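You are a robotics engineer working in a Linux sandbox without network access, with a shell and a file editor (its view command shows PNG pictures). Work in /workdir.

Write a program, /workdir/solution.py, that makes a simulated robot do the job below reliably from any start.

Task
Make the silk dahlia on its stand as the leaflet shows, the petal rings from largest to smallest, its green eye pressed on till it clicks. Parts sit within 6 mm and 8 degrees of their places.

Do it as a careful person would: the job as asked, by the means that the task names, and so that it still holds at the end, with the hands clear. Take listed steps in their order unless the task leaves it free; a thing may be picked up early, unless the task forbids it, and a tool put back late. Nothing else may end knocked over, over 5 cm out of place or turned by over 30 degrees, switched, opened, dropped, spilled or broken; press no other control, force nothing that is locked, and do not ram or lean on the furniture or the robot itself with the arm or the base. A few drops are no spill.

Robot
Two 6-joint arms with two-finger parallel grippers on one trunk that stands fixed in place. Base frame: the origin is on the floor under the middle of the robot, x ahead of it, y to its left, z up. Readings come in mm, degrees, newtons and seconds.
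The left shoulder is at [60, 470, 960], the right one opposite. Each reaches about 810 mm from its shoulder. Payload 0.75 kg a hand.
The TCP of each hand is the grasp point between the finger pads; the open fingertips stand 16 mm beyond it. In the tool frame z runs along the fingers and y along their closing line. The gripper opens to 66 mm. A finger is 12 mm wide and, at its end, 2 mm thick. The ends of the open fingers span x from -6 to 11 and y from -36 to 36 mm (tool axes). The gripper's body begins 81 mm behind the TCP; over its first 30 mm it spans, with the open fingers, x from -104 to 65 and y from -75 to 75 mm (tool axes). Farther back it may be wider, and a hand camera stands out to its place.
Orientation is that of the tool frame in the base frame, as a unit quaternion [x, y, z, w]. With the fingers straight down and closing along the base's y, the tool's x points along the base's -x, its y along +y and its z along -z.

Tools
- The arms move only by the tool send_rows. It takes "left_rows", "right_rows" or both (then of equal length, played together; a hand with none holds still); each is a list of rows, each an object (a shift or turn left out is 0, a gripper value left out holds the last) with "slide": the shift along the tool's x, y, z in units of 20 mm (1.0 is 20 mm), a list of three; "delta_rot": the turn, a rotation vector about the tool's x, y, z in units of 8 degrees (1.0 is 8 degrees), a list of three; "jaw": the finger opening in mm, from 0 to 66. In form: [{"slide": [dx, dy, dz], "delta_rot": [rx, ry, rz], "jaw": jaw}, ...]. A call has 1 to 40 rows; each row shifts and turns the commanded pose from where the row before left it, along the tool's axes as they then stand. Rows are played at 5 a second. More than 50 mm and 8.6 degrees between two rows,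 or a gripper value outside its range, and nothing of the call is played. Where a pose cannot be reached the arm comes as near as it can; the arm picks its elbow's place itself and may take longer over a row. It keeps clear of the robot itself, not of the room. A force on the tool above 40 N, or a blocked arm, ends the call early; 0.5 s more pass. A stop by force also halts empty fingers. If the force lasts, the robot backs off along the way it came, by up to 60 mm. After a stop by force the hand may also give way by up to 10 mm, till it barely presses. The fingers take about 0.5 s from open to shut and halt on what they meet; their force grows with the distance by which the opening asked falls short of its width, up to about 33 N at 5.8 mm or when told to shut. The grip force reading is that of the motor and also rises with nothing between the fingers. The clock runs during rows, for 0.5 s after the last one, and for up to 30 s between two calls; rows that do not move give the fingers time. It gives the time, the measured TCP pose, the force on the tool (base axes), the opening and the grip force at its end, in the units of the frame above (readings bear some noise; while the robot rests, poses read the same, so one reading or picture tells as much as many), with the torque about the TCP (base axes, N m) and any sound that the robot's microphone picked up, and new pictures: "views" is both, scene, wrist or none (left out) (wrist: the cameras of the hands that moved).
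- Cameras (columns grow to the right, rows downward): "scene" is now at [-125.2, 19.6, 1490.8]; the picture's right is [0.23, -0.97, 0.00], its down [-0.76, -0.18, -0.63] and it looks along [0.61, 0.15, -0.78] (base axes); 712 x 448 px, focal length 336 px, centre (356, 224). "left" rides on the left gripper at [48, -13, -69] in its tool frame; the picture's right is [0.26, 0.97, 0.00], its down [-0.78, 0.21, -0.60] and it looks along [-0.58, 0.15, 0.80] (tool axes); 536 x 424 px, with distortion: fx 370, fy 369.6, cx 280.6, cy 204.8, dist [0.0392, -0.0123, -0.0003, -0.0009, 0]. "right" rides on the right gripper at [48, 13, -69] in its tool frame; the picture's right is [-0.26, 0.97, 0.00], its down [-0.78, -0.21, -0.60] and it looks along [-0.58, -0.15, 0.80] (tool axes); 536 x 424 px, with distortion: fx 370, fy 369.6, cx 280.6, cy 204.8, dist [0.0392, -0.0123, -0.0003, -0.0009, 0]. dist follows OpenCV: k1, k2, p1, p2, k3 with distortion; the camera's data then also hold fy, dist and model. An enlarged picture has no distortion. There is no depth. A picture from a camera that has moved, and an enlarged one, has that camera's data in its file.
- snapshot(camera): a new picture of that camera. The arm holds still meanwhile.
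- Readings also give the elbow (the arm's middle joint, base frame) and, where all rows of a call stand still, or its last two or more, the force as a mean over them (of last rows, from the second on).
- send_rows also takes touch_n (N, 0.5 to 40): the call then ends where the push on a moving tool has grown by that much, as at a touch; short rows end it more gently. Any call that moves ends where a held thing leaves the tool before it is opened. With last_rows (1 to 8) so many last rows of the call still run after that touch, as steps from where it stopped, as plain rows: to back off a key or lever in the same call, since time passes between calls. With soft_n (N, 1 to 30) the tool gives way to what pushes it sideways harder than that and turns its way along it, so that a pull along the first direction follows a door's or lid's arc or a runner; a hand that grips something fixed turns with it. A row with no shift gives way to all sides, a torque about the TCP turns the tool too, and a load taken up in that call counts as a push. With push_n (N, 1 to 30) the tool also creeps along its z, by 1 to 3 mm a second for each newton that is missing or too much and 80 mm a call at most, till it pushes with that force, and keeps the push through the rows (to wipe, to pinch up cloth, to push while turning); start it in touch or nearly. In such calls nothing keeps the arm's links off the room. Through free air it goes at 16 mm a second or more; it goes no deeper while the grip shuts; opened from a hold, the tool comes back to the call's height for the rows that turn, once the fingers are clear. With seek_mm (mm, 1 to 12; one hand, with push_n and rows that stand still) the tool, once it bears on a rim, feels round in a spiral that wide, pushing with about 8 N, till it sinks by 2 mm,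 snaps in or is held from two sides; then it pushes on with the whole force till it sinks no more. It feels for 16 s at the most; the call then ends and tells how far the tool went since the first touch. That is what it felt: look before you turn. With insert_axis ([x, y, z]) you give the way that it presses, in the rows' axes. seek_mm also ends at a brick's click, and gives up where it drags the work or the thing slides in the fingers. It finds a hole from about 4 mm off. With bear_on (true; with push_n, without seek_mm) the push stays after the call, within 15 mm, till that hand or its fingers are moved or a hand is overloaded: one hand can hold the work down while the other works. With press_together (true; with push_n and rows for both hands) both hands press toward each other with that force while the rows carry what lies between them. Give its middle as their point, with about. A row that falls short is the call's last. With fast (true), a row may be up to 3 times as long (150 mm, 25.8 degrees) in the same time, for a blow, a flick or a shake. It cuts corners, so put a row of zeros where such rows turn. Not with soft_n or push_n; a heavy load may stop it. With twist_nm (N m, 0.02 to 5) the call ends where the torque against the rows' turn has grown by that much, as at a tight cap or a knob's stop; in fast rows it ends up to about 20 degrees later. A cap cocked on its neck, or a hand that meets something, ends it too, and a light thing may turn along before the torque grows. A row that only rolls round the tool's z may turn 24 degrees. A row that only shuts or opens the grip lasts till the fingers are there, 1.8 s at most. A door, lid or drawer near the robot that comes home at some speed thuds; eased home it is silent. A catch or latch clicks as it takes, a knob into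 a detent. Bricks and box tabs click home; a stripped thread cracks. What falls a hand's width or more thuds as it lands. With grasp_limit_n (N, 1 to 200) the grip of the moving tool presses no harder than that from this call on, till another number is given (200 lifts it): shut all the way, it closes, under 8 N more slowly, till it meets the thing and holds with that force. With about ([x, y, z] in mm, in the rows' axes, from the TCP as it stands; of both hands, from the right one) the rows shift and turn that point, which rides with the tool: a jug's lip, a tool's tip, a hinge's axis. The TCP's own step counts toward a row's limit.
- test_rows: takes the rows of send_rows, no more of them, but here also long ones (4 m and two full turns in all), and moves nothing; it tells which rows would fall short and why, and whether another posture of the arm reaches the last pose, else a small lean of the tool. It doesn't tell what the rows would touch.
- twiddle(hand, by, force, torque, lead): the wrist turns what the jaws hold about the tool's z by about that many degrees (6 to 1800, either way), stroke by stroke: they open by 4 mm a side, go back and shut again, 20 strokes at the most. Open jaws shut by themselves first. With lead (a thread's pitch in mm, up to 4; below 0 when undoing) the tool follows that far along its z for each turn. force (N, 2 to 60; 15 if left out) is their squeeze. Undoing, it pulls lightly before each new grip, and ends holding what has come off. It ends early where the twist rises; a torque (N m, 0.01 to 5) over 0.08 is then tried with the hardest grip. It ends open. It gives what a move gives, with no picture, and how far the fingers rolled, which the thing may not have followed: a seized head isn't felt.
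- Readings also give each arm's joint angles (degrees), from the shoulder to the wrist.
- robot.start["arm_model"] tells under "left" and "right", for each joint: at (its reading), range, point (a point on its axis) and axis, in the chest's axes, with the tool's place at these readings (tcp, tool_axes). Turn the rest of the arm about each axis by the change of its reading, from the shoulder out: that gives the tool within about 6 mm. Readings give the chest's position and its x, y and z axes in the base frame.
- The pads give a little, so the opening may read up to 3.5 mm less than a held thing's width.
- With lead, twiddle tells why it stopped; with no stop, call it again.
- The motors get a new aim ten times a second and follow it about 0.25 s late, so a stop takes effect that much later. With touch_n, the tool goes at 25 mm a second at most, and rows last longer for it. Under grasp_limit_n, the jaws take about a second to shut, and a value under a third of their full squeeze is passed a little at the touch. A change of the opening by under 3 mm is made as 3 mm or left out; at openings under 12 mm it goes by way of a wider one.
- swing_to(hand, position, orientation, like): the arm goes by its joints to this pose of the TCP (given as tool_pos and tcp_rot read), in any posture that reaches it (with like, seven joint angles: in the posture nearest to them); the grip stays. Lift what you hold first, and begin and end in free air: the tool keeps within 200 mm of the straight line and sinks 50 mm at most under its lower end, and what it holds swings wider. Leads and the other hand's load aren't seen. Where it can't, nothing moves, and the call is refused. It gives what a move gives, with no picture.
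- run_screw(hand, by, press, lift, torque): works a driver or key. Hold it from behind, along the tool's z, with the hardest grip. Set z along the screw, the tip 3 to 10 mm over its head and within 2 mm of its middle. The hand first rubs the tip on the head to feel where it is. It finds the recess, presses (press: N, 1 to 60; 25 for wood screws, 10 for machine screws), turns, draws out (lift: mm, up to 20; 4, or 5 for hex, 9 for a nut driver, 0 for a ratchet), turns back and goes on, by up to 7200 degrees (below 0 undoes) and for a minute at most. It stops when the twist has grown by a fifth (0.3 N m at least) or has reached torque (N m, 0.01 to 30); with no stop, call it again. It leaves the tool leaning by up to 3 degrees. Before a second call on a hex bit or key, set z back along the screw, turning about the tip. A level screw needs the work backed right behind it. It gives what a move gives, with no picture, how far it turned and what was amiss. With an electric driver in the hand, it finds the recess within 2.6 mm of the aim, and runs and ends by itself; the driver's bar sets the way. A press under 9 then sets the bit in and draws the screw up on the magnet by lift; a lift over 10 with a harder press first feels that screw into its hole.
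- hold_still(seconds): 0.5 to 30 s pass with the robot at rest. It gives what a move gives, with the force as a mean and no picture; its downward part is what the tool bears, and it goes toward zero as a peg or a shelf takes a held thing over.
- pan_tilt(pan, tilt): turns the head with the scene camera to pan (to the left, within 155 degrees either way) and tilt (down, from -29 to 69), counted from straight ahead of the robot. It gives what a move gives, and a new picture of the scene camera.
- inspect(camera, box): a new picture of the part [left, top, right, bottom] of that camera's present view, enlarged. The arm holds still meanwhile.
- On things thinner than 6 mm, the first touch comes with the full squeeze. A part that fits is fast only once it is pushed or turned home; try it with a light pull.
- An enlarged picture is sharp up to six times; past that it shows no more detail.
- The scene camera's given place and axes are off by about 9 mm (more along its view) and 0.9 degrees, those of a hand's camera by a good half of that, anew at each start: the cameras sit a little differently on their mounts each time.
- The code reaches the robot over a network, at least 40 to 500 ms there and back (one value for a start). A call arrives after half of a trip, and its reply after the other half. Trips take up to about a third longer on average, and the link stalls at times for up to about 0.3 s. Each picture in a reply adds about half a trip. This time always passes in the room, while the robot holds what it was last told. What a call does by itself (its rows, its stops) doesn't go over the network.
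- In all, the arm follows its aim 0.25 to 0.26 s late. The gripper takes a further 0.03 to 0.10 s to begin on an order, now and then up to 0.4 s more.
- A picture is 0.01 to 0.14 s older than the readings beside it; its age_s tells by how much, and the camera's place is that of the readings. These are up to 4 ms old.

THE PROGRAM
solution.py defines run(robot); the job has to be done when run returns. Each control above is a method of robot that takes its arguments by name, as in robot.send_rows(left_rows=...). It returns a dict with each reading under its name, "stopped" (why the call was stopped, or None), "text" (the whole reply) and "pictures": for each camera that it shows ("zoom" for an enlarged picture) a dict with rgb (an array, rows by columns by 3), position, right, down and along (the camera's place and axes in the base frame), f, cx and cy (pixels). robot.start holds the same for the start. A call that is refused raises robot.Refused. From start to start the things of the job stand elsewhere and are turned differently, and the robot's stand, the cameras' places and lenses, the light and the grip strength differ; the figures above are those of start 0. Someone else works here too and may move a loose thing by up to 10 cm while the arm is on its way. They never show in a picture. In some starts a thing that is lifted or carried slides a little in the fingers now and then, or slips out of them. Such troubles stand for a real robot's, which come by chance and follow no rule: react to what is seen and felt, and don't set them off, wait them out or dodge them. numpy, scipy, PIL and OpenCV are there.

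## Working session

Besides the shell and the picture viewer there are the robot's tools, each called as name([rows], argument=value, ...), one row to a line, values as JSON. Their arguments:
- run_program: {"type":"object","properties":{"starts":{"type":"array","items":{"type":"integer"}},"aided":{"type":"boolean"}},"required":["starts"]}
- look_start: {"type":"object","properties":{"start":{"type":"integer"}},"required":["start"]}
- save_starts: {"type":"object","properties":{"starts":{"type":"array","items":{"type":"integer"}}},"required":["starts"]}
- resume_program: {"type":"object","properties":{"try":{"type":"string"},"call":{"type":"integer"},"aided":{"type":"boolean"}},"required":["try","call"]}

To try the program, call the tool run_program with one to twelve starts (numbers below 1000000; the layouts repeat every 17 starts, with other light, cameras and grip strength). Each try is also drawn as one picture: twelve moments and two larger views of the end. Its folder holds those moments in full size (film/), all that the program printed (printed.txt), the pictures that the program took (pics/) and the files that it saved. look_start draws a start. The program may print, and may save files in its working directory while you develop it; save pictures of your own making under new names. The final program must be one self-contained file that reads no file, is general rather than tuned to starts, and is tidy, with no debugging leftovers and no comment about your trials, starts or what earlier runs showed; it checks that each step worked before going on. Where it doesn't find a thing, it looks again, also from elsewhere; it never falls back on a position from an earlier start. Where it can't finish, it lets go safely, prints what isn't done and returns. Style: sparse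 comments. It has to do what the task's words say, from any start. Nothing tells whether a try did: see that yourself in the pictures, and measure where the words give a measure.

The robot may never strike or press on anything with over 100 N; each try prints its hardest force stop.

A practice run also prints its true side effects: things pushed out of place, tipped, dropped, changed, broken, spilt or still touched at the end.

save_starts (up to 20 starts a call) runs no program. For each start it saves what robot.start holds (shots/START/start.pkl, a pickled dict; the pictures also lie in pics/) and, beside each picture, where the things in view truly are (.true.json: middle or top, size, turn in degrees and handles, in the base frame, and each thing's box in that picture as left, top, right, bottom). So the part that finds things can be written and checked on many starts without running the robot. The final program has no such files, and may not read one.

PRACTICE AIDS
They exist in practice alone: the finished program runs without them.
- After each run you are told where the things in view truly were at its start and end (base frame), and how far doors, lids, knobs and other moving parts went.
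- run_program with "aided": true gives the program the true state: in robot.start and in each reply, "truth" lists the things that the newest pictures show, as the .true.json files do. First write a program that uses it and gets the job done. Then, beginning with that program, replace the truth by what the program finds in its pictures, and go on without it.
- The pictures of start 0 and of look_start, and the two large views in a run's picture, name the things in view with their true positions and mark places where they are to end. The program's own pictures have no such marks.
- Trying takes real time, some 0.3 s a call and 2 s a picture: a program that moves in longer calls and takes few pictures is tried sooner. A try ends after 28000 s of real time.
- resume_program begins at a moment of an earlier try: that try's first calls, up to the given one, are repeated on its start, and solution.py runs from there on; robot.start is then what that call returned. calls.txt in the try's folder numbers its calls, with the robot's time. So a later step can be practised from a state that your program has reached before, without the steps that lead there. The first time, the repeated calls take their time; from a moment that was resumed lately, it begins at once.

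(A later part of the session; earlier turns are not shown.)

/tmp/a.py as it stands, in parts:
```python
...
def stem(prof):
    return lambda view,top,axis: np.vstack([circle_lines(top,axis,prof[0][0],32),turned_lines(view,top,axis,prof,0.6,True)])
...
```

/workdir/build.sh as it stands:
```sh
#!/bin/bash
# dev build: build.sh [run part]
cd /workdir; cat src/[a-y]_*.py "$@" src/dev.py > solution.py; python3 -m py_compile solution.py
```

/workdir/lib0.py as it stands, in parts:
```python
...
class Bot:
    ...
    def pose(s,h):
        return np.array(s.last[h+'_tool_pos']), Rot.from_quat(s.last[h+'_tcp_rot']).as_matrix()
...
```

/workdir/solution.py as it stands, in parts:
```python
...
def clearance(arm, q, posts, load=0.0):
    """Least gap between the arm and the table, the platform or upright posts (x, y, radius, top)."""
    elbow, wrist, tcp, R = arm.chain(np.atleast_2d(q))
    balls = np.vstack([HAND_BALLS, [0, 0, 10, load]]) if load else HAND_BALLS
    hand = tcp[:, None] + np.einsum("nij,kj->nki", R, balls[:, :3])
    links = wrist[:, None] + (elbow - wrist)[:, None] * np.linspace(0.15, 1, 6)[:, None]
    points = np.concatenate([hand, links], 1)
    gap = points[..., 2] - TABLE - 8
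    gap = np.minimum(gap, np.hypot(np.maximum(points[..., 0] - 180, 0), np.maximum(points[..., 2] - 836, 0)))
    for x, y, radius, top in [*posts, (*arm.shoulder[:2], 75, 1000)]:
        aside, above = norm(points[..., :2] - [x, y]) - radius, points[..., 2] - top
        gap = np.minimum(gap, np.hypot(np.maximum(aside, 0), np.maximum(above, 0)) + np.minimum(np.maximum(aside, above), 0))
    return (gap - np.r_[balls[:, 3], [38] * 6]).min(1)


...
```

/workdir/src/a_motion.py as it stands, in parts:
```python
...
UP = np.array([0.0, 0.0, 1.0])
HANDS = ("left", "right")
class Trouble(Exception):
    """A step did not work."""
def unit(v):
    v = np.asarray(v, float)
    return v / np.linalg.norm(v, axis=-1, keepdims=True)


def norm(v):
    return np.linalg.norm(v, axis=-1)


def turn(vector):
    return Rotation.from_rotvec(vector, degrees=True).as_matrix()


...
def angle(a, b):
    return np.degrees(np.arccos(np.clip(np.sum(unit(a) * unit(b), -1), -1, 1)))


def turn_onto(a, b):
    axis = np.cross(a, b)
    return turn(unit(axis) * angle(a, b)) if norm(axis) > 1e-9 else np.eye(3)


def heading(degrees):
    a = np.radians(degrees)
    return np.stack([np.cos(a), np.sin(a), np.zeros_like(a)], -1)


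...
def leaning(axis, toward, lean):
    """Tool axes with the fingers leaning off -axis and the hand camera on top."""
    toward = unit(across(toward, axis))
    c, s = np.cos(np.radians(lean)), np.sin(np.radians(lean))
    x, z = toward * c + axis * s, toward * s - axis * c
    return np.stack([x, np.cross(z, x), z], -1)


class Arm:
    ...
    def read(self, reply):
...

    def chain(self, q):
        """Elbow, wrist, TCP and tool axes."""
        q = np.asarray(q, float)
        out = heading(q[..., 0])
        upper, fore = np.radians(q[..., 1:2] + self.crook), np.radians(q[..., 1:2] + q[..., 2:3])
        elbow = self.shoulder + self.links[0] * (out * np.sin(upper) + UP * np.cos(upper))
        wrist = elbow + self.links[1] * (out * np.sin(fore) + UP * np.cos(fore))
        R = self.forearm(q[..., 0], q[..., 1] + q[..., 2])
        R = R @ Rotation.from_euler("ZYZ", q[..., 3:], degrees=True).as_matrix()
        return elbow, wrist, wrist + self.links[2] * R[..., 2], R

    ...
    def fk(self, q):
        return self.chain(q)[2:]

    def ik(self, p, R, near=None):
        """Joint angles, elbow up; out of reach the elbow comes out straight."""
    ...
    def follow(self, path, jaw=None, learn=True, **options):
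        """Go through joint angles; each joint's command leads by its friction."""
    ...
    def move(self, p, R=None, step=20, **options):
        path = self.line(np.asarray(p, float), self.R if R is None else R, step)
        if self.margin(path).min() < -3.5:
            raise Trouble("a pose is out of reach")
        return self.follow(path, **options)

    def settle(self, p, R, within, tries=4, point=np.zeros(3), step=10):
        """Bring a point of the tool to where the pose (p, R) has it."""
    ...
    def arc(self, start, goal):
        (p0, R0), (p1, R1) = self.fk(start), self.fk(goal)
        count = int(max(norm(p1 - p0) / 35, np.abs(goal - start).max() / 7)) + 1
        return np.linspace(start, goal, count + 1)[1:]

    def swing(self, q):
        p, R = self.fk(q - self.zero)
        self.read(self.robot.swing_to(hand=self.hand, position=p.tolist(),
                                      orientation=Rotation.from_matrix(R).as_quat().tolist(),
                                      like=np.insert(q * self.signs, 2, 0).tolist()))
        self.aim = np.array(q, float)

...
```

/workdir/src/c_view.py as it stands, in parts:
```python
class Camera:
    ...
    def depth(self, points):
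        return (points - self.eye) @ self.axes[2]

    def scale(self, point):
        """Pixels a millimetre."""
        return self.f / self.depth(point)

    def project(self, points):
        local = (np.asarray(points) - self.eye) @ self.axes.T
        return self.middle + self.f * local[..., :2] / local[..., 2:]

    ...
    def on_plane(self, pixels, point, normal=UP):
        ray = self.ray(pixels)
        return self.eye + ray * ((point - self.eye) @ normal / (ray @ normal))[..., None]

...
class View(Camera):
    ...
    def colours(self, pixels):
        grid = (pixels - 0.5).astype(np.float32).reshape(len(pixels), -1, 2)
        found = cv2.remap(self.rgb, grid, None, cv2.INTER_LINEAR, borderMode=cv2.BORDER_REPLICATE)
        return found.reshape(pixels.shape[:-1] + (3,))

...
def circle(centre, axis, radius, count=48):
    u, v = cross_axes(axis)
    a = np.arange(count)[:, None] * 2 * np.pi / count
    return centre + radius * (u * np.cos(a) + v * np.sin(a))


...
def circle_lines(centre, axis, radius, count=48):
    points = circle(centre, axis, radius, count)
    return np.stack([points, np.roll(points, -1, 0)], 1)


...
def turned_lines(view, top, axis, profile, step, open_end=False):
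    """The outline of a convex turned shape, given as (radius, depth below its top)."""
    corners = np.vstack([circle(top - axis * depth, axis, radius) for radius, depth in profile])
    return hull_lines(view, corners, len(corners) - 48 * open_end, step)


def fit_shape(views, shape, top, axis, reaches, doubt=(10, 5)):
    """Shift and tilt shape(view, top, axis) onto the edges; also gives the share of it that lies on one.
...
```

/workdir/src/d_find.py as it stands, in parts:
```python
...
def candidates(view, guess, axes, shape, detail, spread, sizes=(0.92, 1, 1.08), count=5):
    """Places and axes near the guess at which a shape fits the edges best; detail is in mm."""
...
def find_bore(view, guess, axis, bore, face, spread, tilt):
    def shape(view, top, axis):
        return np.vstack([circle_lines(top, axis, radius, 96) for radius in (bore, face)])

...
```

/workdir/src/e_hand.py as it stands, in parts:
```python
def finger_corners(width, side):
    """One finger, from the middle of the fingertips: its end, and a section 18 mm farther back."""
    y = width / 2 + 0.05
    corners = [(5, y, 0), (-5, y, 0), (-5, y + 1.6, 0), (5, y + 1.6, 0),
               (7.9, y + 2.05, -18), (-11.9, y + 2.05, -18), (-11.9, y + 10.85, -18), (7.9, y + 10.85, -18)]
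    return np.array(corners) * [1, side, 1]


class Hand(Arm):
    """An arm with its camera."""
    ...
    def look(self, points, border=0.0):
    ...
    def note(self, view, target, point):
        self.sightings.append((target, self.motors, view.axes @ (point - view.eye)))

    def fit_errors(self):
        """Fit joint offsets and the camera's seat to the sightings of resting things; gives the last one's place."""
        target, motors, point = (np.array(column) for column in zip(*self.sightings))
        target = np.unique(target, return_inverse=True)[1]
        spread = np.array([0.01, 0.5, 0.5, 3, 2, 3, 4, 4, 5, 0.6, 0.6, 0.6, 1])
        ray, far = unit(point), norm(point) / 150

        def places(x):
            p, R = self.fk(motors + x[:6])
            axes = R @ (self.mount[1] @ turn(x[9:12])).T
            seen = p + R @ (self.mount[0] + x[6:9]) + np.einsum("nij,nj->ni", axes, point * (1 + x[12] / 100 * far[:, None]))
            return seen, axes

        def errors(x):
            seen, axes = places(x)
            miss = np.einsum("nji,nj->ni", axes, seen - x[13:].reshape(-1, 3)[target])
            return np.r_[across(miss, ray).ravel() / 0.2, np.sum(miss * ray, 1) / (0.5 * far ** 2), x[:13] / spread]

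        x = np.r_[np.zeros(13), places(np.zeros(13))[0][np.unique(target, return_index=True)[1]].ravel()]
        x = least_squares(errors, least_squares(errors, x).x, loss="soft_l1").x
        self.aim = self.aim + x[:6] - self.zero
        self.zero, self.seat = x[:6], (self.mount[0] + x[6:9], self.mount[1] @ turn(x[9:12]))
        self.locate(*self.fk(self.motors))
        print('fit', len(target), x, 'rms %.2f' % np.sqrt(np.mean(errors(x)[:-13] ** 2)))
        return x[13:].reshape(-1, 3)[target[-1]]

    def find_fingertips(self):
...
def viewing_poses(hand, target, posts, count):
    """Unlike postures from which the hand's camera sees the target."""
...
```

View /tmp/m.png

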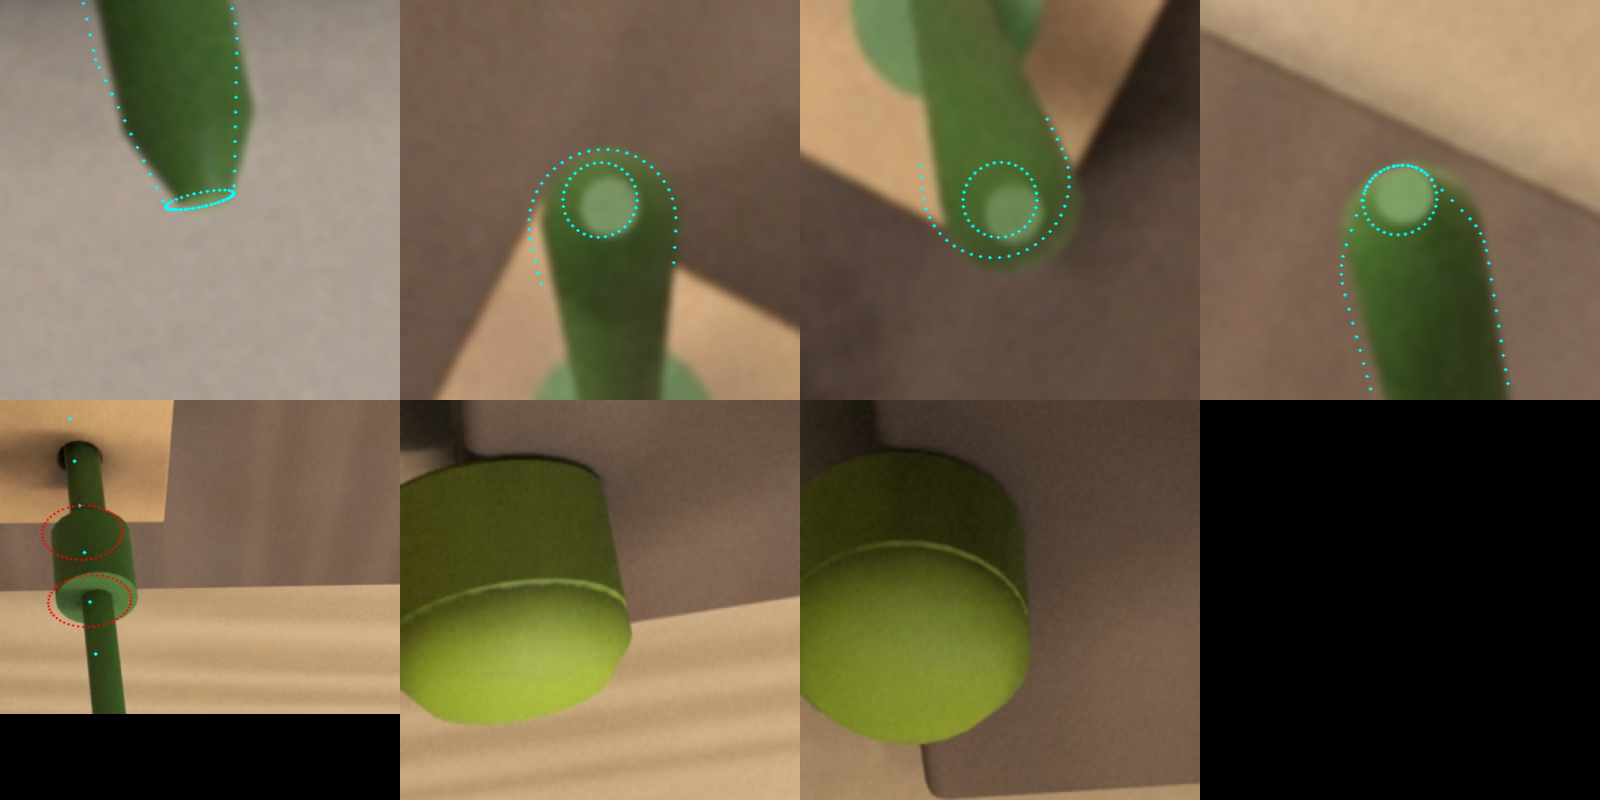

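```bash
cd /workdir
cat > src/b_plan.py <<'E'


TABLE = 740.0
PARK = np.array([0, -35, 115, 0, 90, 0.0])
# The hand as balls in tool axes: x, y, z, radius.
HAND_BALLS = np.array(
    [(0, s * y, z, r) for s in (-1, 1) for y, z, r in ((20, -25, 19), (24, -52, 28), (28, -90, 28), (58, -90, 26))]
    + [(52, 0, -76, 27), (-84, 12, -112, 26), (-84, -12, -112, 26), (-50, 0, -115, 24), (0, 0, -92, 30),
       (0, 0, -130, 38), (0, 0, -165, 38), (0, 0, -200, 42)], float)
NO_LOAD = np.array([[0, 0, 8, 8.0]])


def gap_to(points, posts):
    """Distance from points to upright posts (x, y, radius, top); below zero inside."""
    gap = np.full(points.shape[:-1], np.inf)
    for x, y, radius, top in posts:
        aside, above = norm(points[..., :2] - [x, y]) - radius, points[..., 2] - top
        gap = np.minimum(gap, np.hypot(np.maximum(aside, 0), np.maximum(above, 0)) + np.minimum(np.maximum(aside, above), 0))
    return gap


def clearance(arm, q, posts, load=np.zeros((0, 4))):
    """Least gap between the arm with its load and the table, the robot's platform or the posts."""
    elbow, wrist, tcp, R = arm.chain(np.atleast_2d(q))
    balls = np.vstack([HAND_BALLS, load])
    hand = tcp[:, None] + np.einsum("nij,kj->nki", R, balls[:, :3])
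    links = wrist[:, None] + (elbow - wrist)[:, None] * np.linspace(0.15, 1, 6)[:, None]
    points = np.concatenate([hand, links], 1)
    gap = np.minimum(points[..., 2] - TABLE - 8, gap_to(points, [*posts, (*arm.shoulder[:2], 75, 1000)]))
    gap = np.minimum(gap, np.hypot(np.maximum(points[..., 0] - 180, 0), np.maximum(points[..., 2] - 836, 0)))
    return (gap - np.r_[balls[:, 3], [38] * 6]).min(1)


def rate_poses(arm, p, R, posts):
    """Joint angles and a cost for each pose; the cost is infinite where it can't be used."""
    q = arm.ik(p, R)
    gap, margin = clearance(arm, q, posts), arm.margin(q)
    cost = (np.maximum(25 - gap, 0) / 8) ** 2 + (np.maximum(14 - margin, 0) / 5) ** 2
    cost += (np.maximum(32 - q[:, 4], 0) / 7) ** 2 + (q[:, 3] / 70) ** 2
    return q, np.where((gap > 3) & (margin > 0) & (q[:, 4] > 12), cost, np.inf)


def route(arm, goal, posts, load=NO_LOAD):
    """A path of joint angles to the goal that keeps off the posts."""
    def lifted(q, height):
        p, R = arm.fk(q)
        path = [q]
        for z in np.arange(p[2] + 30, height + 30, 30):
            for pull in (0, 15, 30, 60):
                spot = np.r_[p[:2], min(z, height)] - heading(q[0]) * pull
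                step = arm.ik(spot, R, path[-1])
                if arm.margin(step) > 0:
                    p = spot
                    path.append(step)
                    break
        return path

    ends = arm.fk(np.array([arm.q, goal]))[0]
    tight = clearance(arm, [arm.q, goal], posts, load)
    best = None
    for height in (0, 830, 880, 930, 970, 1000, 1030, 1060, 1100, 1150):
        rise, fall = lifted(arm.q, height), lifted(goal, height)[::-1]
        path = np.array([*rise[1:], *arm.arc(rise[-1], fall[0]), *fall[1:]])
        dense = np.linspace(np.vstack([arm.q, path[:-1]]), path, 4)[1:].reshape(-1, 6)
        tcp = arm.fk(dense)[0]
        away = norm(tcp[:, None, :2] - ends[:, :2])
        spare = clearance(arm, dense, posts, load) - np.minimum((tight + 0.5 * away).min(1) - 4, 25)
        spare = min(spare.min(), (tcp[:, 2] - np.minimum((ends[:, 2] + away).min(1) - 5, 825)).min())
        if best is None or spare > best[0] + 1:
            best = spare, path
        if spare >= 0:
            break
    return best[1]
E
cat >> src/d_find.py <<'E'


def find_shape(view, guess, axes, shape, detail, spread, fits=None, tilt=3):
    """The best fit of a shape near the guess, as (top, axis, share); `fits` can turn a fit down."""
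    best = guess, axes[0], 0.0
    for top, axis in candidates(view, guess, axes, shape, detail, spread):
        reach = max(3, int(1.5 * detail * view.scale(guess)))
        found = fit_shape([view], shape, top, axis, (reach, max(2, reach // 2), 2), (0.1 * view.depth(guess), tilt))
        if found[2] > best[2] and (fits is None or fits(view, *found[:2])):
            best = found
        if best[2] > 0.85:
            break
    return best


def tip_lines(view, top, axis):
    return np.vstack([circle_lines(top, axis, 1.02, 32), turned_lines(view, top, axis, STEM_TIP, 0.35, True)])


def knob_lines(view, top, axis):
    return circle_lines(top, axis, 6.4)


def hole_lines(view, top, axis):
    return np.vstack([circle_lines(top, axis, 4.5), circle_lines(top - 2 * axis, axis, 3.0, 32)])


def eye_lines(view, top, axis):
    return turned_lines(view, top, axis, EYE_PROFILE, 1)


def is_green(view, top, axis, radius=1.7, depth=1.5):
    red, green, blue = np.median(view.colours(view.project(circle(top - axis * depth, axis, radius, 16))), 0)
    return green > 1.02 * red and green > 1.1 * blue


def crossing(rays):
    """The point nearest to rays given as (start, direction), and its greatest distance from one."""
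    blocks = [np.eye(3) - np.outer(unit(way), unit(way)) for _, way in rays]
    point = np.linalg.solve(sum(blocks), sum(block @ start for block, (start, _) in zip(blocks, rays)))
    return point, max(norm(block @ (point - start)) for block, (start, _) in zip(blocks, rays))
E
python3 - <<'E'
s=open('/workdir/src/d_find.py').read()
s='''

STEM_TIP = ((1.02, 0), (2.52, 3.5), (2.52, 11))
EYE_PROFILE = ((2.5, 0.25), (4.5, 0.9), (6, 1.8), (7.2, 3.1), (8, 4.6), (8, 14))'''+'\n'+s
open('/workdir/src/d_find.py','w').write(s)
E
cat > src/g_job.py <<'E'


class Part:
    """A part that goes on the stem. Depths count down from the top of its hub."""

    def __init__(self, name, size, length, face=6.4, rim=0, leans=(0, 44), outside=None):
        self.name, self.size, self.length, self.face, self.rim, self.leans = name, size, length, face, rim, leans
        self.outside = outside is not None
        self.depth = min(5.5, 0.45 * length) if outside is None else outside
        self.jaw = min(size + 12, 66) if self.outside else 22
        self.place = None

    def grip_point(self, hand):
        return hand.tip - ([0, 0, 2] if self.outside else [2, 0, 0])


def leaflet_parts():
    return [Part("first leaf collar", 124, 18, 6.0), Part("second leaf collar", 124, 18, 6.0), Part("calyx", 48, 13),
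            Part("124 mm ring", 124, 9, rim=3), Part("110 mm ring", 110, 9, rim=11),
            Part("96 mm ring", 96, 9, rim=15, leans=(0, 40)), Part("82 mm ring", 82, 9, rim=17, leans=(0, 33)),
            Part("62 mm ring", 62, 9, rim=19, outside=-11), Part("48 mm ring", 48, 9, rim=15, outside=-8),
            Part("stamen crown", 30, 6, 8.65, rim=8, outside=-4), Part("eye", 16, 14, outside=6)]


class Job:
    def __init__(self, robot):
        self.robot = robot
        self.hands = {name: Hand(robot, name) for name in HANDS}
        self.parts = leaflet_parts()
        self.stand = self.stem = self.block = self.tip = None
        self.walls = []
        self.stack = 0.0

    def posts(self):
        posts = self.walls + [(*self.stand[:2], 52, self.stand[2])]
        if self.tip is None:
            return posts + [(*self.stem[:2], 18, self.stem[2] + 4)]
        return posts + [(*self.tip[:2], 6, self.tip[2]), (*self.tip[:2], 64, self.tip[2] - 110 + self.stack)]

    def go(self, hand, q, load=NO_LOAD, **options):
        for other in self.hands.values():
            if other is not hand and norm(other.q - PARK) > 8:
                other.follow(route(other, PARK, self.posts()))
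        return hand.follow(route(hand, q, self.posts(), load), **options)

    def stance(self, hand, spots, point, leans, axis=UP, extra=0.0):
        """The best tool axes, with their cost, that bring a point of the tool to each of the spots."""
        R = np.array([leaning(axis, toward, lean) for lean in leans for toward in circle(0, axis, 1, 72)])
        rated = [rate_poses(hand, spot - R @ point, R, self.posts()) for spot in spots]
        cost = np.max([cost for _, cost in rated], 0) + np.ptp([q[:, 5] for q, _ in rated], 0) / 20 + np.abs(rated[0][0][:, 5]) / 150
        cost = cost + (extra(R, np.repeat(leans, 72)) if extra else 0)
        return R[np.argmin(cost)], cost.min()

    def face(self, hand, target, distance, lean=30, axis=UP, like=None):
        """Bring the hand's camera before the target."""
        point = hand.seat[0] + unit(hand.tip - hand.seat[0] + [8, 0, 0]) * distance

        def extra(R, leans):
            return np.abs(leans - lean) / 4 + norm(hand.ik(target - R @ point, R) - hand.q) / 100

        R, cost = self.stance(hand, [target], point, np.arange(-10, 61, 5), axis, extra)
        if np.isinf(cost):
            raise Trouble("a place is out of the camera's reach")
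        self.go(hand, hand.ik(target - R @ point, R), rest=2)

    def calibrate(self, hand):
        part = min(self.parts[2:8], key=lambda part: abs(norm(part.place[:2] - hand.shoulder[:2]) - 470))
        spot, biases = part.place, []
        for q in viewing_poses(hand, spot, self.posts(), 10):
            self.go(hand, q, jaw=60, rest=3)
            poses, mark = find_bore(hand.look(spot, 35), spot, UP, 3.0, 6.4, 35, 45)
            view = hand.look(poses[0][0])
            poses, mark = find_bore(view, *poses[0], 3.0, 6.4, 6, 14)
            biases.append(view.bias)
            if mark > 0.6:
                hand.note(view, 0, poses[0][0])
                spot = hand.fit_errors()
        hand.bias = np.median(biases, 0)
        self.go(hand, PARK + [0, 0, 0, 0, -15, 0])
        hand.find_fingertips()

    def sight(self, hand, guess, shape, detail, spread, fits=None, axes=(UP,), radius=6):
        """Find a shape from where the hand stands, first in a wide picture if need be."""
        if spread > 6:
            guess, axis, share = find_shape(hand.look(guess, spread + radius), guess, axes, shape, detail, spread, fits)
            axes = axes if share < 0.3 else [axis]
        view = hand.look(guess, radius + 3)
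        top, axis, share = find_shape(view, guess, axes, shape, detail, 6, fits)
        print('   sight', shape.__name__, top, 'tilt %.1f' % angle(axis, UP), 'share %.2f' % share, 'depth %.0f' % view.depth(top))
        if share < 0.45:
            raise Trouble("something is not where it was expected")
        return view, top, axis

    def survey_point(self, hand, guess, shape, detail, spread, fits=None, distance=150):
        """A point's place from two views."""
        rays = []
        for lean in (45, 20):
            self.face(hand, guess, distance, lean)
            view, guess, _ = self.sight(hand, guess, shape, detail, spread, fits)
            rays.append((view.eye, guess - view.eye))
            spread = 6
        point, miss = crossing(rays)
        print('   crossing', point, 'miss %.2f' % miss, 'angle %.0f' % angle(rays[0][1], rays[1][1]), point - guess)
        return point if angle(rays[0][1], rays[1][1]) > 10 else guess

    def align_arms(self):
        """Both arms see the stand's hole; their distances to it tell what their waists are off by."""
        seen = [self.survey_point(hand, self.stand, hole_lines, 0.6, 35) for hand in self.hands.values()]
        arms = [point - hand.shoulder for point, hand in zip(seen, self.hands.values())]
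        ways = np.array([np.cross(UP, arm)[:2] for arm in arms])
        turns = np.linalg.solve((ways * [[1], [-1]]).T, (seen[1] - seen[0])[:2])
        print('waists', np.degrees(turns), seen)
        for hand, by in zip(self.hands.values(), np.degrees(turns)):
            hand.shift_zero(hand.zero + [by, 0, 0, 0, 0, 0])
        self.stand = seen[1] + np.r_[ways[1] * turns[1], 0]

    def stem_pose(self, hand, tip, axis, spread):
        view, tip, _ = self.sight(hand, tip, tip_lines, 0.35, spread, is_green, [axis])
        view, knob, _ = self.sight(hand, tip - axis * 119.5, knob_lines, 0.7, 12, lambda *fit: is_green(*fit, 5, 0), [axis], 8)
        way = unit(knob - view.eye)
        along = (tip - view.eye) @ way
        knob = view.eye + way * (along + np.sqrt(119.5 ** 2 - norm(view.eye + way * along - tip) ** 2))
        return tip, unit(tip - knob)

    def set_stem(self):
        hand = self.hands["right"]
        tip = self.survey_point(hand, self.stem, tip_lines, 0.35, 35, is_green)
        tip, axis = self.stem_pose(hand, tip, UP, 6)
        print('stem', tip, axis)
        self.block = tip - axis * 152
        point = hand.tip - [0, 0, 2]
        grip = tip - axis * 22
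        R, cost = self.stance(hand, [grip, grip + UP * 60], point, [44], axis)
        self.go(hand, hand.ik(grip + axis * 45 - R @ point, R), jaw=24, rest=2)
        view, tip, _ = self.sight(hand, tip, tip_lines, 0.35, 6, is_green, [axis])
        grip = view.on_plane(view.project(tip), grip + axis * 22) - axis * 22
        hand.move(grip - R @ point, R, 10)
        hand.settle(grip - R @ point, R, 0.8, point=point)
        hand.grip(0, grasp_limit_n=20)
        print('gripped', hand.width, hand.p + hand.R @ point - grip)
        tip, axis = self.stem_pose(hand, grip + axis * 22, axis, 6)
        held = hand.R.T @ (tip - hand.p), hand.R.T @ axis
        print('held', held)
        hand.move(hand.p + axis * 55, step=8, rest=2)
        print('force', hand.force)

        def measure(held):
            tip, axis = self.stem_pose(hand, hand.p + hand.R @ held[0], hand.R @ held[1], 6)
            held = hand.R.T @ (tip - hand.p), hand.R.T @ axis
            print('held', held)
            return held
        held = measure(held)
        load = np.array([[*(held[0] - held[1] * d), 7] for d in range(0, 179, 22)])
        self.stem = np.array([0, 0, 0.0])
        end = held[0] - held[1] * 178
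        R, cost = self.stance(hand, [self.stand + UP * 20, self.stand - UP * 35], point - [0, 0, 0] + (leaning(UP, heading(0), 44).T @ -UP) * 156, [44])
        R = turn_onto(R @ held[1], UP) @ R
        self.go(hand, hand.ik(self.stand + UP * 20 + R[:, 1] * hand.side * 16 - R @ end, R), load, rest=2)
        held = measure(held)
        view, hole, _ = self.sight(hand, self.stand, hole_lines, 0.6, 12)
        hole = view.on_plane(view.project(hole), self.stand)
        print('hole', hole, hole - self.stand)
        end = held[0] - held[1] * 178
        R = turn_onto(R @ held[1], UP) @ R
        hand.settle(hole + UP * 5 - R @ end, R, 0.7, point=end)
        hand.look(hole, 15)
        for d in (4, 12, 20, 28, 33, 37):
            stop = hand.move(hole - UP * d - R @ end, R, 4, rest=2)
            print('  down', d, hand.p + hand.R @ end - hole, hand.force, stop, hand.reply['text'][-1:] and [k for k in hand.reply if 'sound' in k])
            hand.look(hole, 15)
        hand.grip(24)
        hand.move(hand.p + UP * 45)
        self.tip = hole + UP * 142
        self.tip = self.survey_point(hand, self.tip, tip_lines, 0.35, 20, is_green, 130)
        print('tip', self.tip, self.tip - hole, self.stem_pose(hand, self.tip, UP, 6))

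    def locate(self, hand, part):
        """The place and axis of a loose part's hub."""
        spot, found = part.place, []
        for lean, distance, spread in ((10, 190, 45), (38, 150, 12)):
            self.face(hand, spot, distance, lean)
            poses, mark = self.hub(hand, part, spot, UP, spread, 56)
            if mark < 0.5:
                raise Trouble(f"the {part.name} is not where it was seen")
            spot = poses[0][0]
            found.append(poses)
        first, second = min(((a, b) for a in found[0] for b in found[1]), key=lambda pair: angle(pair[0][1], pair[1][1]))
        print('   located', second[0], 'tilt %.1f' % angle(second[1], UP), 'agree %.1f' % angle(first[1], second[1]))
        return second[0], unit(first[1] + second[1])

    def hub(self, hand, part, spot, axis, spread, tilt):
        if part.name == "eye":
            view, top, axis = self.sight(hand, spot, eye_lines, 0.8, spread, None, [axis], 10)
            return [(top, axis)] * 2, 1.0
        if spread > 6:
            poses, mark = find_bore(hand.look(spot, spread + 8), spot, axis, 3.0, part.face, spread, tilt)
            spot, axis, tilt = *poses[0], 14
        poses, mark = find_bore(hand.look(spot, 10), spot, axis, 3.0, part.face, 6, tilt)
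        return poses, mark

    def in_hand(self, hand, part, held):
        poses, mark = self.hub(hand, part, hand.p + hand.R @ held[0], hand.R @ held[1], 6, 28)
        top, axis = min(poses, key=lambda pose: angle(pose[1], hand.R @ held[1]))
        held = hand.R.T @ (top - hand.p), hand.R.T @ axis
        print('   in hand', held[0], 'lean %.1f side %.1f' % (np.degrees(np.arctan2(held[1][0], -held[1][2])), np.degrees(held[1][1])), 'mark %.2f' % mark, hand.width)
        if mark < 0.4:
            raise Trouble(f"the {part.name} is not in the fingers")
        return held

    def put_on(self, part):
        print('==', part.name)
        hand = min(self.hands.values(), key=lambda hand: norm(part.place - hand.shoulder))
        point = part.grip_point(hand)
        leans = np.arange(part.leans[0], part.leans[1] + 1, 3)
        over = [self.tip + UP * (part.length - part.depth + h) for h in (30, -15)]
        placing = np.array([self.stance(hand, over, point, [lean])[1] for lean in leans]) + np.abs(leans - 30) / 8
        R = self.stance(hand, over, point, [leans[np.argmin(placing)]])[0]
        self.go(hand, hand.ik(over[0] - R @ point, R), jaw=40, rest=2)
        if getattr(hand, 'tip_z', None) is None:
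            hand.tip_z = self.survey_point(hand, self.tip, tip_lines, 0.35, 15, is_green, 130)[2]
            self.go(hand, hand.ik(over[0] - R @ point, R), jaw=40, rest=2)
        view, tip, _ = self.sight(hand, self.tip, tip_lines, 0.35, 12, is_green)
        tip = view.on_plane(view.project(tip), UP * hand.tip_z)
        print('   tip', tip, tip - self.tip)
        self.tip = tip

        top, axis = self.locate(hand, part)
        grip = top - axis * part.depth

        def extra(R, lean):
            fingers = grip + np.einsum("nij,kj->nki", R, finger_cloud(part.jaw) + hand.tip - point)
            gap = np.minimum(gap_to(fingers, [(*self.block[:2], 22, self.block[2])]), fingers[..., 2] - TABLE + 6).min(1)
            return np.repeat(placing, 72) + (np.maximum(12 - gap, 0) / 3) ** 2

        R, cost = self.stance(hand, [grip, grip + axis * 40], point, leans, axis, extra)
        if np.isinf(cost):
            raise Trouble("no grasp")
        clear = part.rim + part.depth + 12 if part.outside else part.depth + 10
        self.go(hand, hand.ik(grip + axis * (clear + 25) - R @ point, R), jaw=part.jaw)
        hand.move(grip + axis * clear - R @ point, R, 10, rest=2)
        poses, mark = self.hub(hand, part, top, axis, 6, 14)
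        print('   last look', poses[0][0] - top, mark)
        grip = poses[0][0] - axis * part.depth
        hand.settle(grip + axis * (clear - 6) - R @ point, R, 0.8, point=point)
        hand.move(grip - hand.R @ point, step=4)
        hand.settle(grip - R @ point, R, 1.3, 2, point)
        print('   at', hand.p + hand.R @ point - grip, hand.force)
        hand.look(grip, part.size / 2 if part.outside else 14)
        hand.grip(0, grasp_limit_n=10 if part.outside else 15)
        held = self.in_hand(hand, part, (hand.R.T @ (grip + axis * part.depth - hand.p), hand.R.T @ axis))
        hand.move(hand.p + unit(axis + UP) * 25, step=8)

        lean = np.degrees(np.arctan2(held[1][0], -held[1][2]))
        R = self.stance(hand, over, point, [lean])[0]
        R = turn_onto(R @ held[1], UP) @ R
        end = held[0] - held[1] * part.length
        load = np.c_[np.vstack([circle(end, held[1], part.size / 2 * k, 12) for k in (0.05, 0.5, 1)]), np.full(36, 3)]
        if self.go(hand, hand.ik(self.tip + UP * 25 - R @ end, R), load, rest=2):
            raise Trouble("stopped")
        held = self.in_hand(hand, part, held)
        R = turn_onto(R @ held[1], UP) @ R
        end = held[0] - held[1] * part.length
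        hand.move(self.tip + UP * 6 - R @ end, R, 8)
        hand.settle(self.tip + UP * 3 - R @ end, R, 0.6, 5, end)
        print('   hover', hand.p + hand.R @ end - self.tip, hand.force)
        self.robot.tag = (part.name, 'thread')
        hand.look(hand.p + hand.R @ held[0])
        for d in (4, 7 if part.name == 'eye' else min(part.length + 3, 119.5 - self.stack - 1)):
            stop = hand.move(self.tip - UP * d - hand.R @ end, step=3, rest=2)
            print('   down', d, hand.p + hand.R @ end - self.tip, hand.force, stop)
            self.in_hand(hand, part, held)
        deep = min(45, 119.5 - self.stack - 8)
        if deep > d + 5:
            stop = hand.move(self.tip - UP * deep - hand.R @ end, step=5, rest=2)
            print('   down', deep, hand.p + hand.R @ end - self.tip, hand.force, stop)
            self.in_hand(hand, part, held)
            d = deep
        hand.grip(part.jaw)
        print('   released', hand.reply['text'][hand.reply['text'].find('sound'):][:80] if 'sound' in hand.reply['text'] else '')
        hand.move(hand.p + UP * (d + 20), step=12, rest=2)
        hand.look(self.tip, 20)
        self.robot.tag = None
        self.stack += part.length
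        return hand
E
cat >> src/e_hand.py <<'E'


def finger_cloud(width):
    """Points along both fingers, from the middle of the fingertips."""
    corners = np.array([finger_corners(width, side) for side in (-1, 1)])
    return np.linspace(corners[:, :4], corners[:, :4] + 2.5 * (corners[:, 4:] - corners[:, :4]), 7).reshape(-1, 3)
E
python3 - <<'E'
s=open('/workdir/src/e_hand.py').read()
s=s.replace('''        self.aim = self.aim + x[:6] - self.zero
        self.zero, self.seat = x[:6], (self.mount[0] + x[6:9], self.mount[1] @ turn(x[9:12]))
        self.locate(*self.fk(self.motors))
        print('fit', len(target), x,''','''        self.seat = self.mount[0] + x[6:9], self.mount[1] @ turn(x[9:12])
        self.shift_zero(x[:6])
        if len(target) > 8: print('fit', len(target), x,''')
open('/workdir/src/e_hand.py','w').write(s)
s=open('/workdir/src/a_motion.py').read()
s=s.replace('''    def chain(self, q):''','''    def shift_zero(self, zero):
        self.aim, self.zero = self.aim + zero - self.zero, zero
        self.locate(*self.fk(self.motors))

    def chain(self, q):''')
open('/workdir/src/a_motion.py','w').write(s)
E
cat > /tmp/exp5.py <<'E'


def run(robot):
    job = Job(robot)
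    for a in job.hands.values(): a.swing(PARK)
    T = robot.pan_tilt(pan=0, tilt=50)['truth']
    def get(k, size=None): return [np.array(t['centre']) for t in T if k in t['name'] and (size is None or t['size'][0] == size)]
    job.stand = get('stand')[0] + UP * 20; job.stem = get('stem')[0] + UP * 89
    P = get('collar') + get('calyx') + [get('ring', s)[0] for s in (124, 110, 96, 82, 62, 48)] + get('crown') + get('eye')
    for part, p in zip(job.parts, P): part.place = np.r_[p[:2], 748 + part.length]
    for t in T:
        if 'leaflet' in t['name']:
            for k in range(-3, 4): job.walls.append((*(np.array(t['centre']) + heading(t['yaw']) * 60 * k)[:2], 75, 1005))
    for a in job.hands.values(): job.calibrate(a)
    job.align_arms()
    robot.tag = 'stem'
    job.set_stem()
    robot.tag = None
    for part in job.parts:
        hand = job.put_on(part)
    robot.tag = 'press'
    hand.grip(0)
    top = job.tip + UP * 8
    R = hand.R; point = hand.tip - [3, 0, 0]
    hand.settle(top + UP * 8 - R @ point, R, 0.6, point=point)
    for d in range(0, 22, 3):
        stop = hand.move(top - UP * d - R @ point, R, 3, learn=False, rest=2)
        print('press', d, hand.p + hand.R @ point - job.tip, hand.force, stop, hand.reply['text'][hand.reply['text'].find('sound'):][:80] if 'sound' in hand.reply['text'] else '')
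        hand.look(top, 15)
        if 'click' in hand.reply['text'] or hand.force[2] > 30: print(hand.reply['text'], list(hand.reply)); break
    hand.move(hand.p + UP * 30); hand.look(top, 30)
    job.go(hand, PARK)
E
./build.sh /tmp/exp5.py
```

```text
(no output)
```

run_program(starts=[9], aided=true)

```text
start 9: the program ran to its end; ended at 162 s after 95 calls; force stops 0; side effects: none; picture: runs/018_start9/film.png
truly, at the start (base frame, mm): flower stand middle [457.0, -10.0, 760.0], turned 129.0 degrees; dahlia stem middle [558.0, -321.0, 837.0], turned -91.0 degrees; dahlia leaf collar middle [521.0, -202.0, 757.0], turned -91.0 degrees; dahlia leaf collar middle [588.0, -203.0, 757.0], turned -91.0 degrees; dahlia calyx middle [453.0, -161.0, 754.0], turned -91.0 degrees; petal ring middle [547.0, 394.0, 754.0], turned -87.0 degrees; petal ring middle [397.0, 243.0, 758.0], turned -65.0 degrees; petal ring middle [367.0, 434.0, 760.0], turned -52.0 degrees; petal ring middle [580.0, 260.0, 761.0], turned 171.0 degrees; petal ring middle [336.0, -147.0, 762.0], turned 101.0 degrees; petal ring middle [608.0, -351.0, 760.0], turned -51.0 degrees; stamen crown middle [394.0, -346.0, 755.0], turned -153.0 degrees; flower eye middle [361.0, -231.0, 755.0], turned 22.0 degrees; dahlia trimmings board middle [472.0, -241.0, 757.0], turned -91.0 degrees; dahlia parts board middle [468.0, 334.0, 747.0], turned -87.0 degrees
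truly, at the end (base frame, mm): flower stand middle [457.0, -10.0, 760.0], turned 129.0 degrees; dahlia stem middle [558.0, -321.0, 837.0], turned -91.0 degrees; dahlia leaf collar middle [521.0, -202.0, 757.0], turned -91.0 degrees; dahlia leaf collar middle [588.0, -203.0, 757.0], turned -91.0 degrees; dahlia calyx middle [453.0, -161.0, 754.0], turned -91.0 degrees; petal ring middle [547.0, 394.0, 754.0], turned -87.0 degrees; petal ring middle [397.0, 243.0, 758.0], turned -65.0 degrees; petal ring middle [367.0, 434.0, 760.0], turned -52.0 degrees; petal ring middle [580.0, 260.0, 761.0], turned 171.0 degrees; petal ring middle [336.0, -147.0, 762.0], turned 101.0 degrees; petal ring middle [608.0, -351.0, 760.0], turned -51.0 degrees; stamen crown middle [394.0, -346.0, 755.0], turned -153.0 degrees; flower eye middle [361.0, -231.0, 755.0], turned 22.0 degrees; dahlia trimmings board middle [472.0, -241.0, 757.0], turned -91.0 degrees; dahlia parts board middle [468.0, 334.0, 747.0], turned -87.0 degrees
fit 9 [ -0.     0.3    0.17  -3.53  -1.06   1.1    0.53  -2.09  -5.96  -0.32   0.29  -0.07  -0.16 546.92 382.66 754.16] rms 0.59
fit 10 [ -0.     0.33   0.14  -3.54  -1.02   0.99   0.4   -1.95  -6.72  -0.39   0.2   -0.07   0.03 546.75 382.6  754.2 ] rms 0.61
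tip left [ 3.17  1.09 17.77] 0.7020408163265306
fit 9 [   0.      0.41    0.25   -1.29    0.76   -3.06   -2.51    0.61    0.78    0.14    0.26    0.11    0.31  450.09 -164.18  757.6 ] rms 0.40
fit 10 [  -0.      0.57    0.21   -1.32    0.76   -3.09   -2.17    0.77    0.26    0.12    0.31    0.11    0.45  449.86 -164.46  756.76] rms 0.40
tip right [ 2.98 -0.21 16.68] 0.732
   sight hole_lines [448.35 -19.8  776.07] tilt 0.9 share 0.78 depth 149
   sight hole_lines [448.36 -19.52 775.84] tilt 2.8 share 0.66 depth 146
   crossing [448.52 -19.54 776.71] miss 0.01 angle 23 [ 0.16 -0.02  0.87]
   sight hole_lines [454.79 -13.87 774.55] tilt 0.3 share 0.72 depth 148
   sight hole_lines [455.05 -14.19 774.3 ] tilt 1.0 share 0.68 depth 145
   crossing [455.14 -14.14 775.44] miss 0.06 angle 24 [0.09 0.05 1.14]
waists [ 0.79 -0.01] [array([448.52, -19.54, 776.71]), array([455.14, -14.14, 775.44])]
   sight tip_lines [ 562.86 -312.05  947.77] tilt 9.4 share 0.53 depth 126
   sight tip_lines [ 566.93 -310.48  965.33] tilt 3.6 share 0.50 depth 132
   crossing [ 564.21 -312.37  948.65] miss 1.14 angle 36 [ -2.72  -1.89 -16.68]
   sight tip_lines [ 569.28 -308.36  985.73] tilt 3.0 share 0.64 depth 112
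   sight knob_lines [ 569.28 -308.36  866.23] tilt 0.0 share 0.00 depth 226
Traceback (most recent call last):
  File "solution.py", line 1046, in run
    _run(SPY)
    ~~~~^^^^^
  File "solution.py", line 1004, in run
    job.set_stem()
    ~~~~~~~~~~~~^^
  File "solution.py", line 831, in set_stem
    tip, axis = self.stem_pose(hand, tip, UP, 6)
                ~~~~~~~~~~~~~~^^^^^^^^^^^^^^^^^^
  File "solution.py", line 822, in stem_pose
    view, knob, _ = self.sight(hand, tip - axis * 119.5, knob_lines, 0.7, 12, lambda *fit: is_green(*fit, 5, 0), [axis], 8)
                    ~~~~~~~~~~^^^^^^^^^^^^^^^^^^^^^^^^^^^^^^^^^^^^^^^^^^^^^^^^^^^^^^^^^^^^^^^^^^^^^^^^^^^^^^^^^^^^^^^^^^^^^
  File "solution.py", line 794, in sight
    raise Trouble("something is not where it was expected")
<run_path>.Trouble: something is not where it was expected

END calls 95 cpu 12
```

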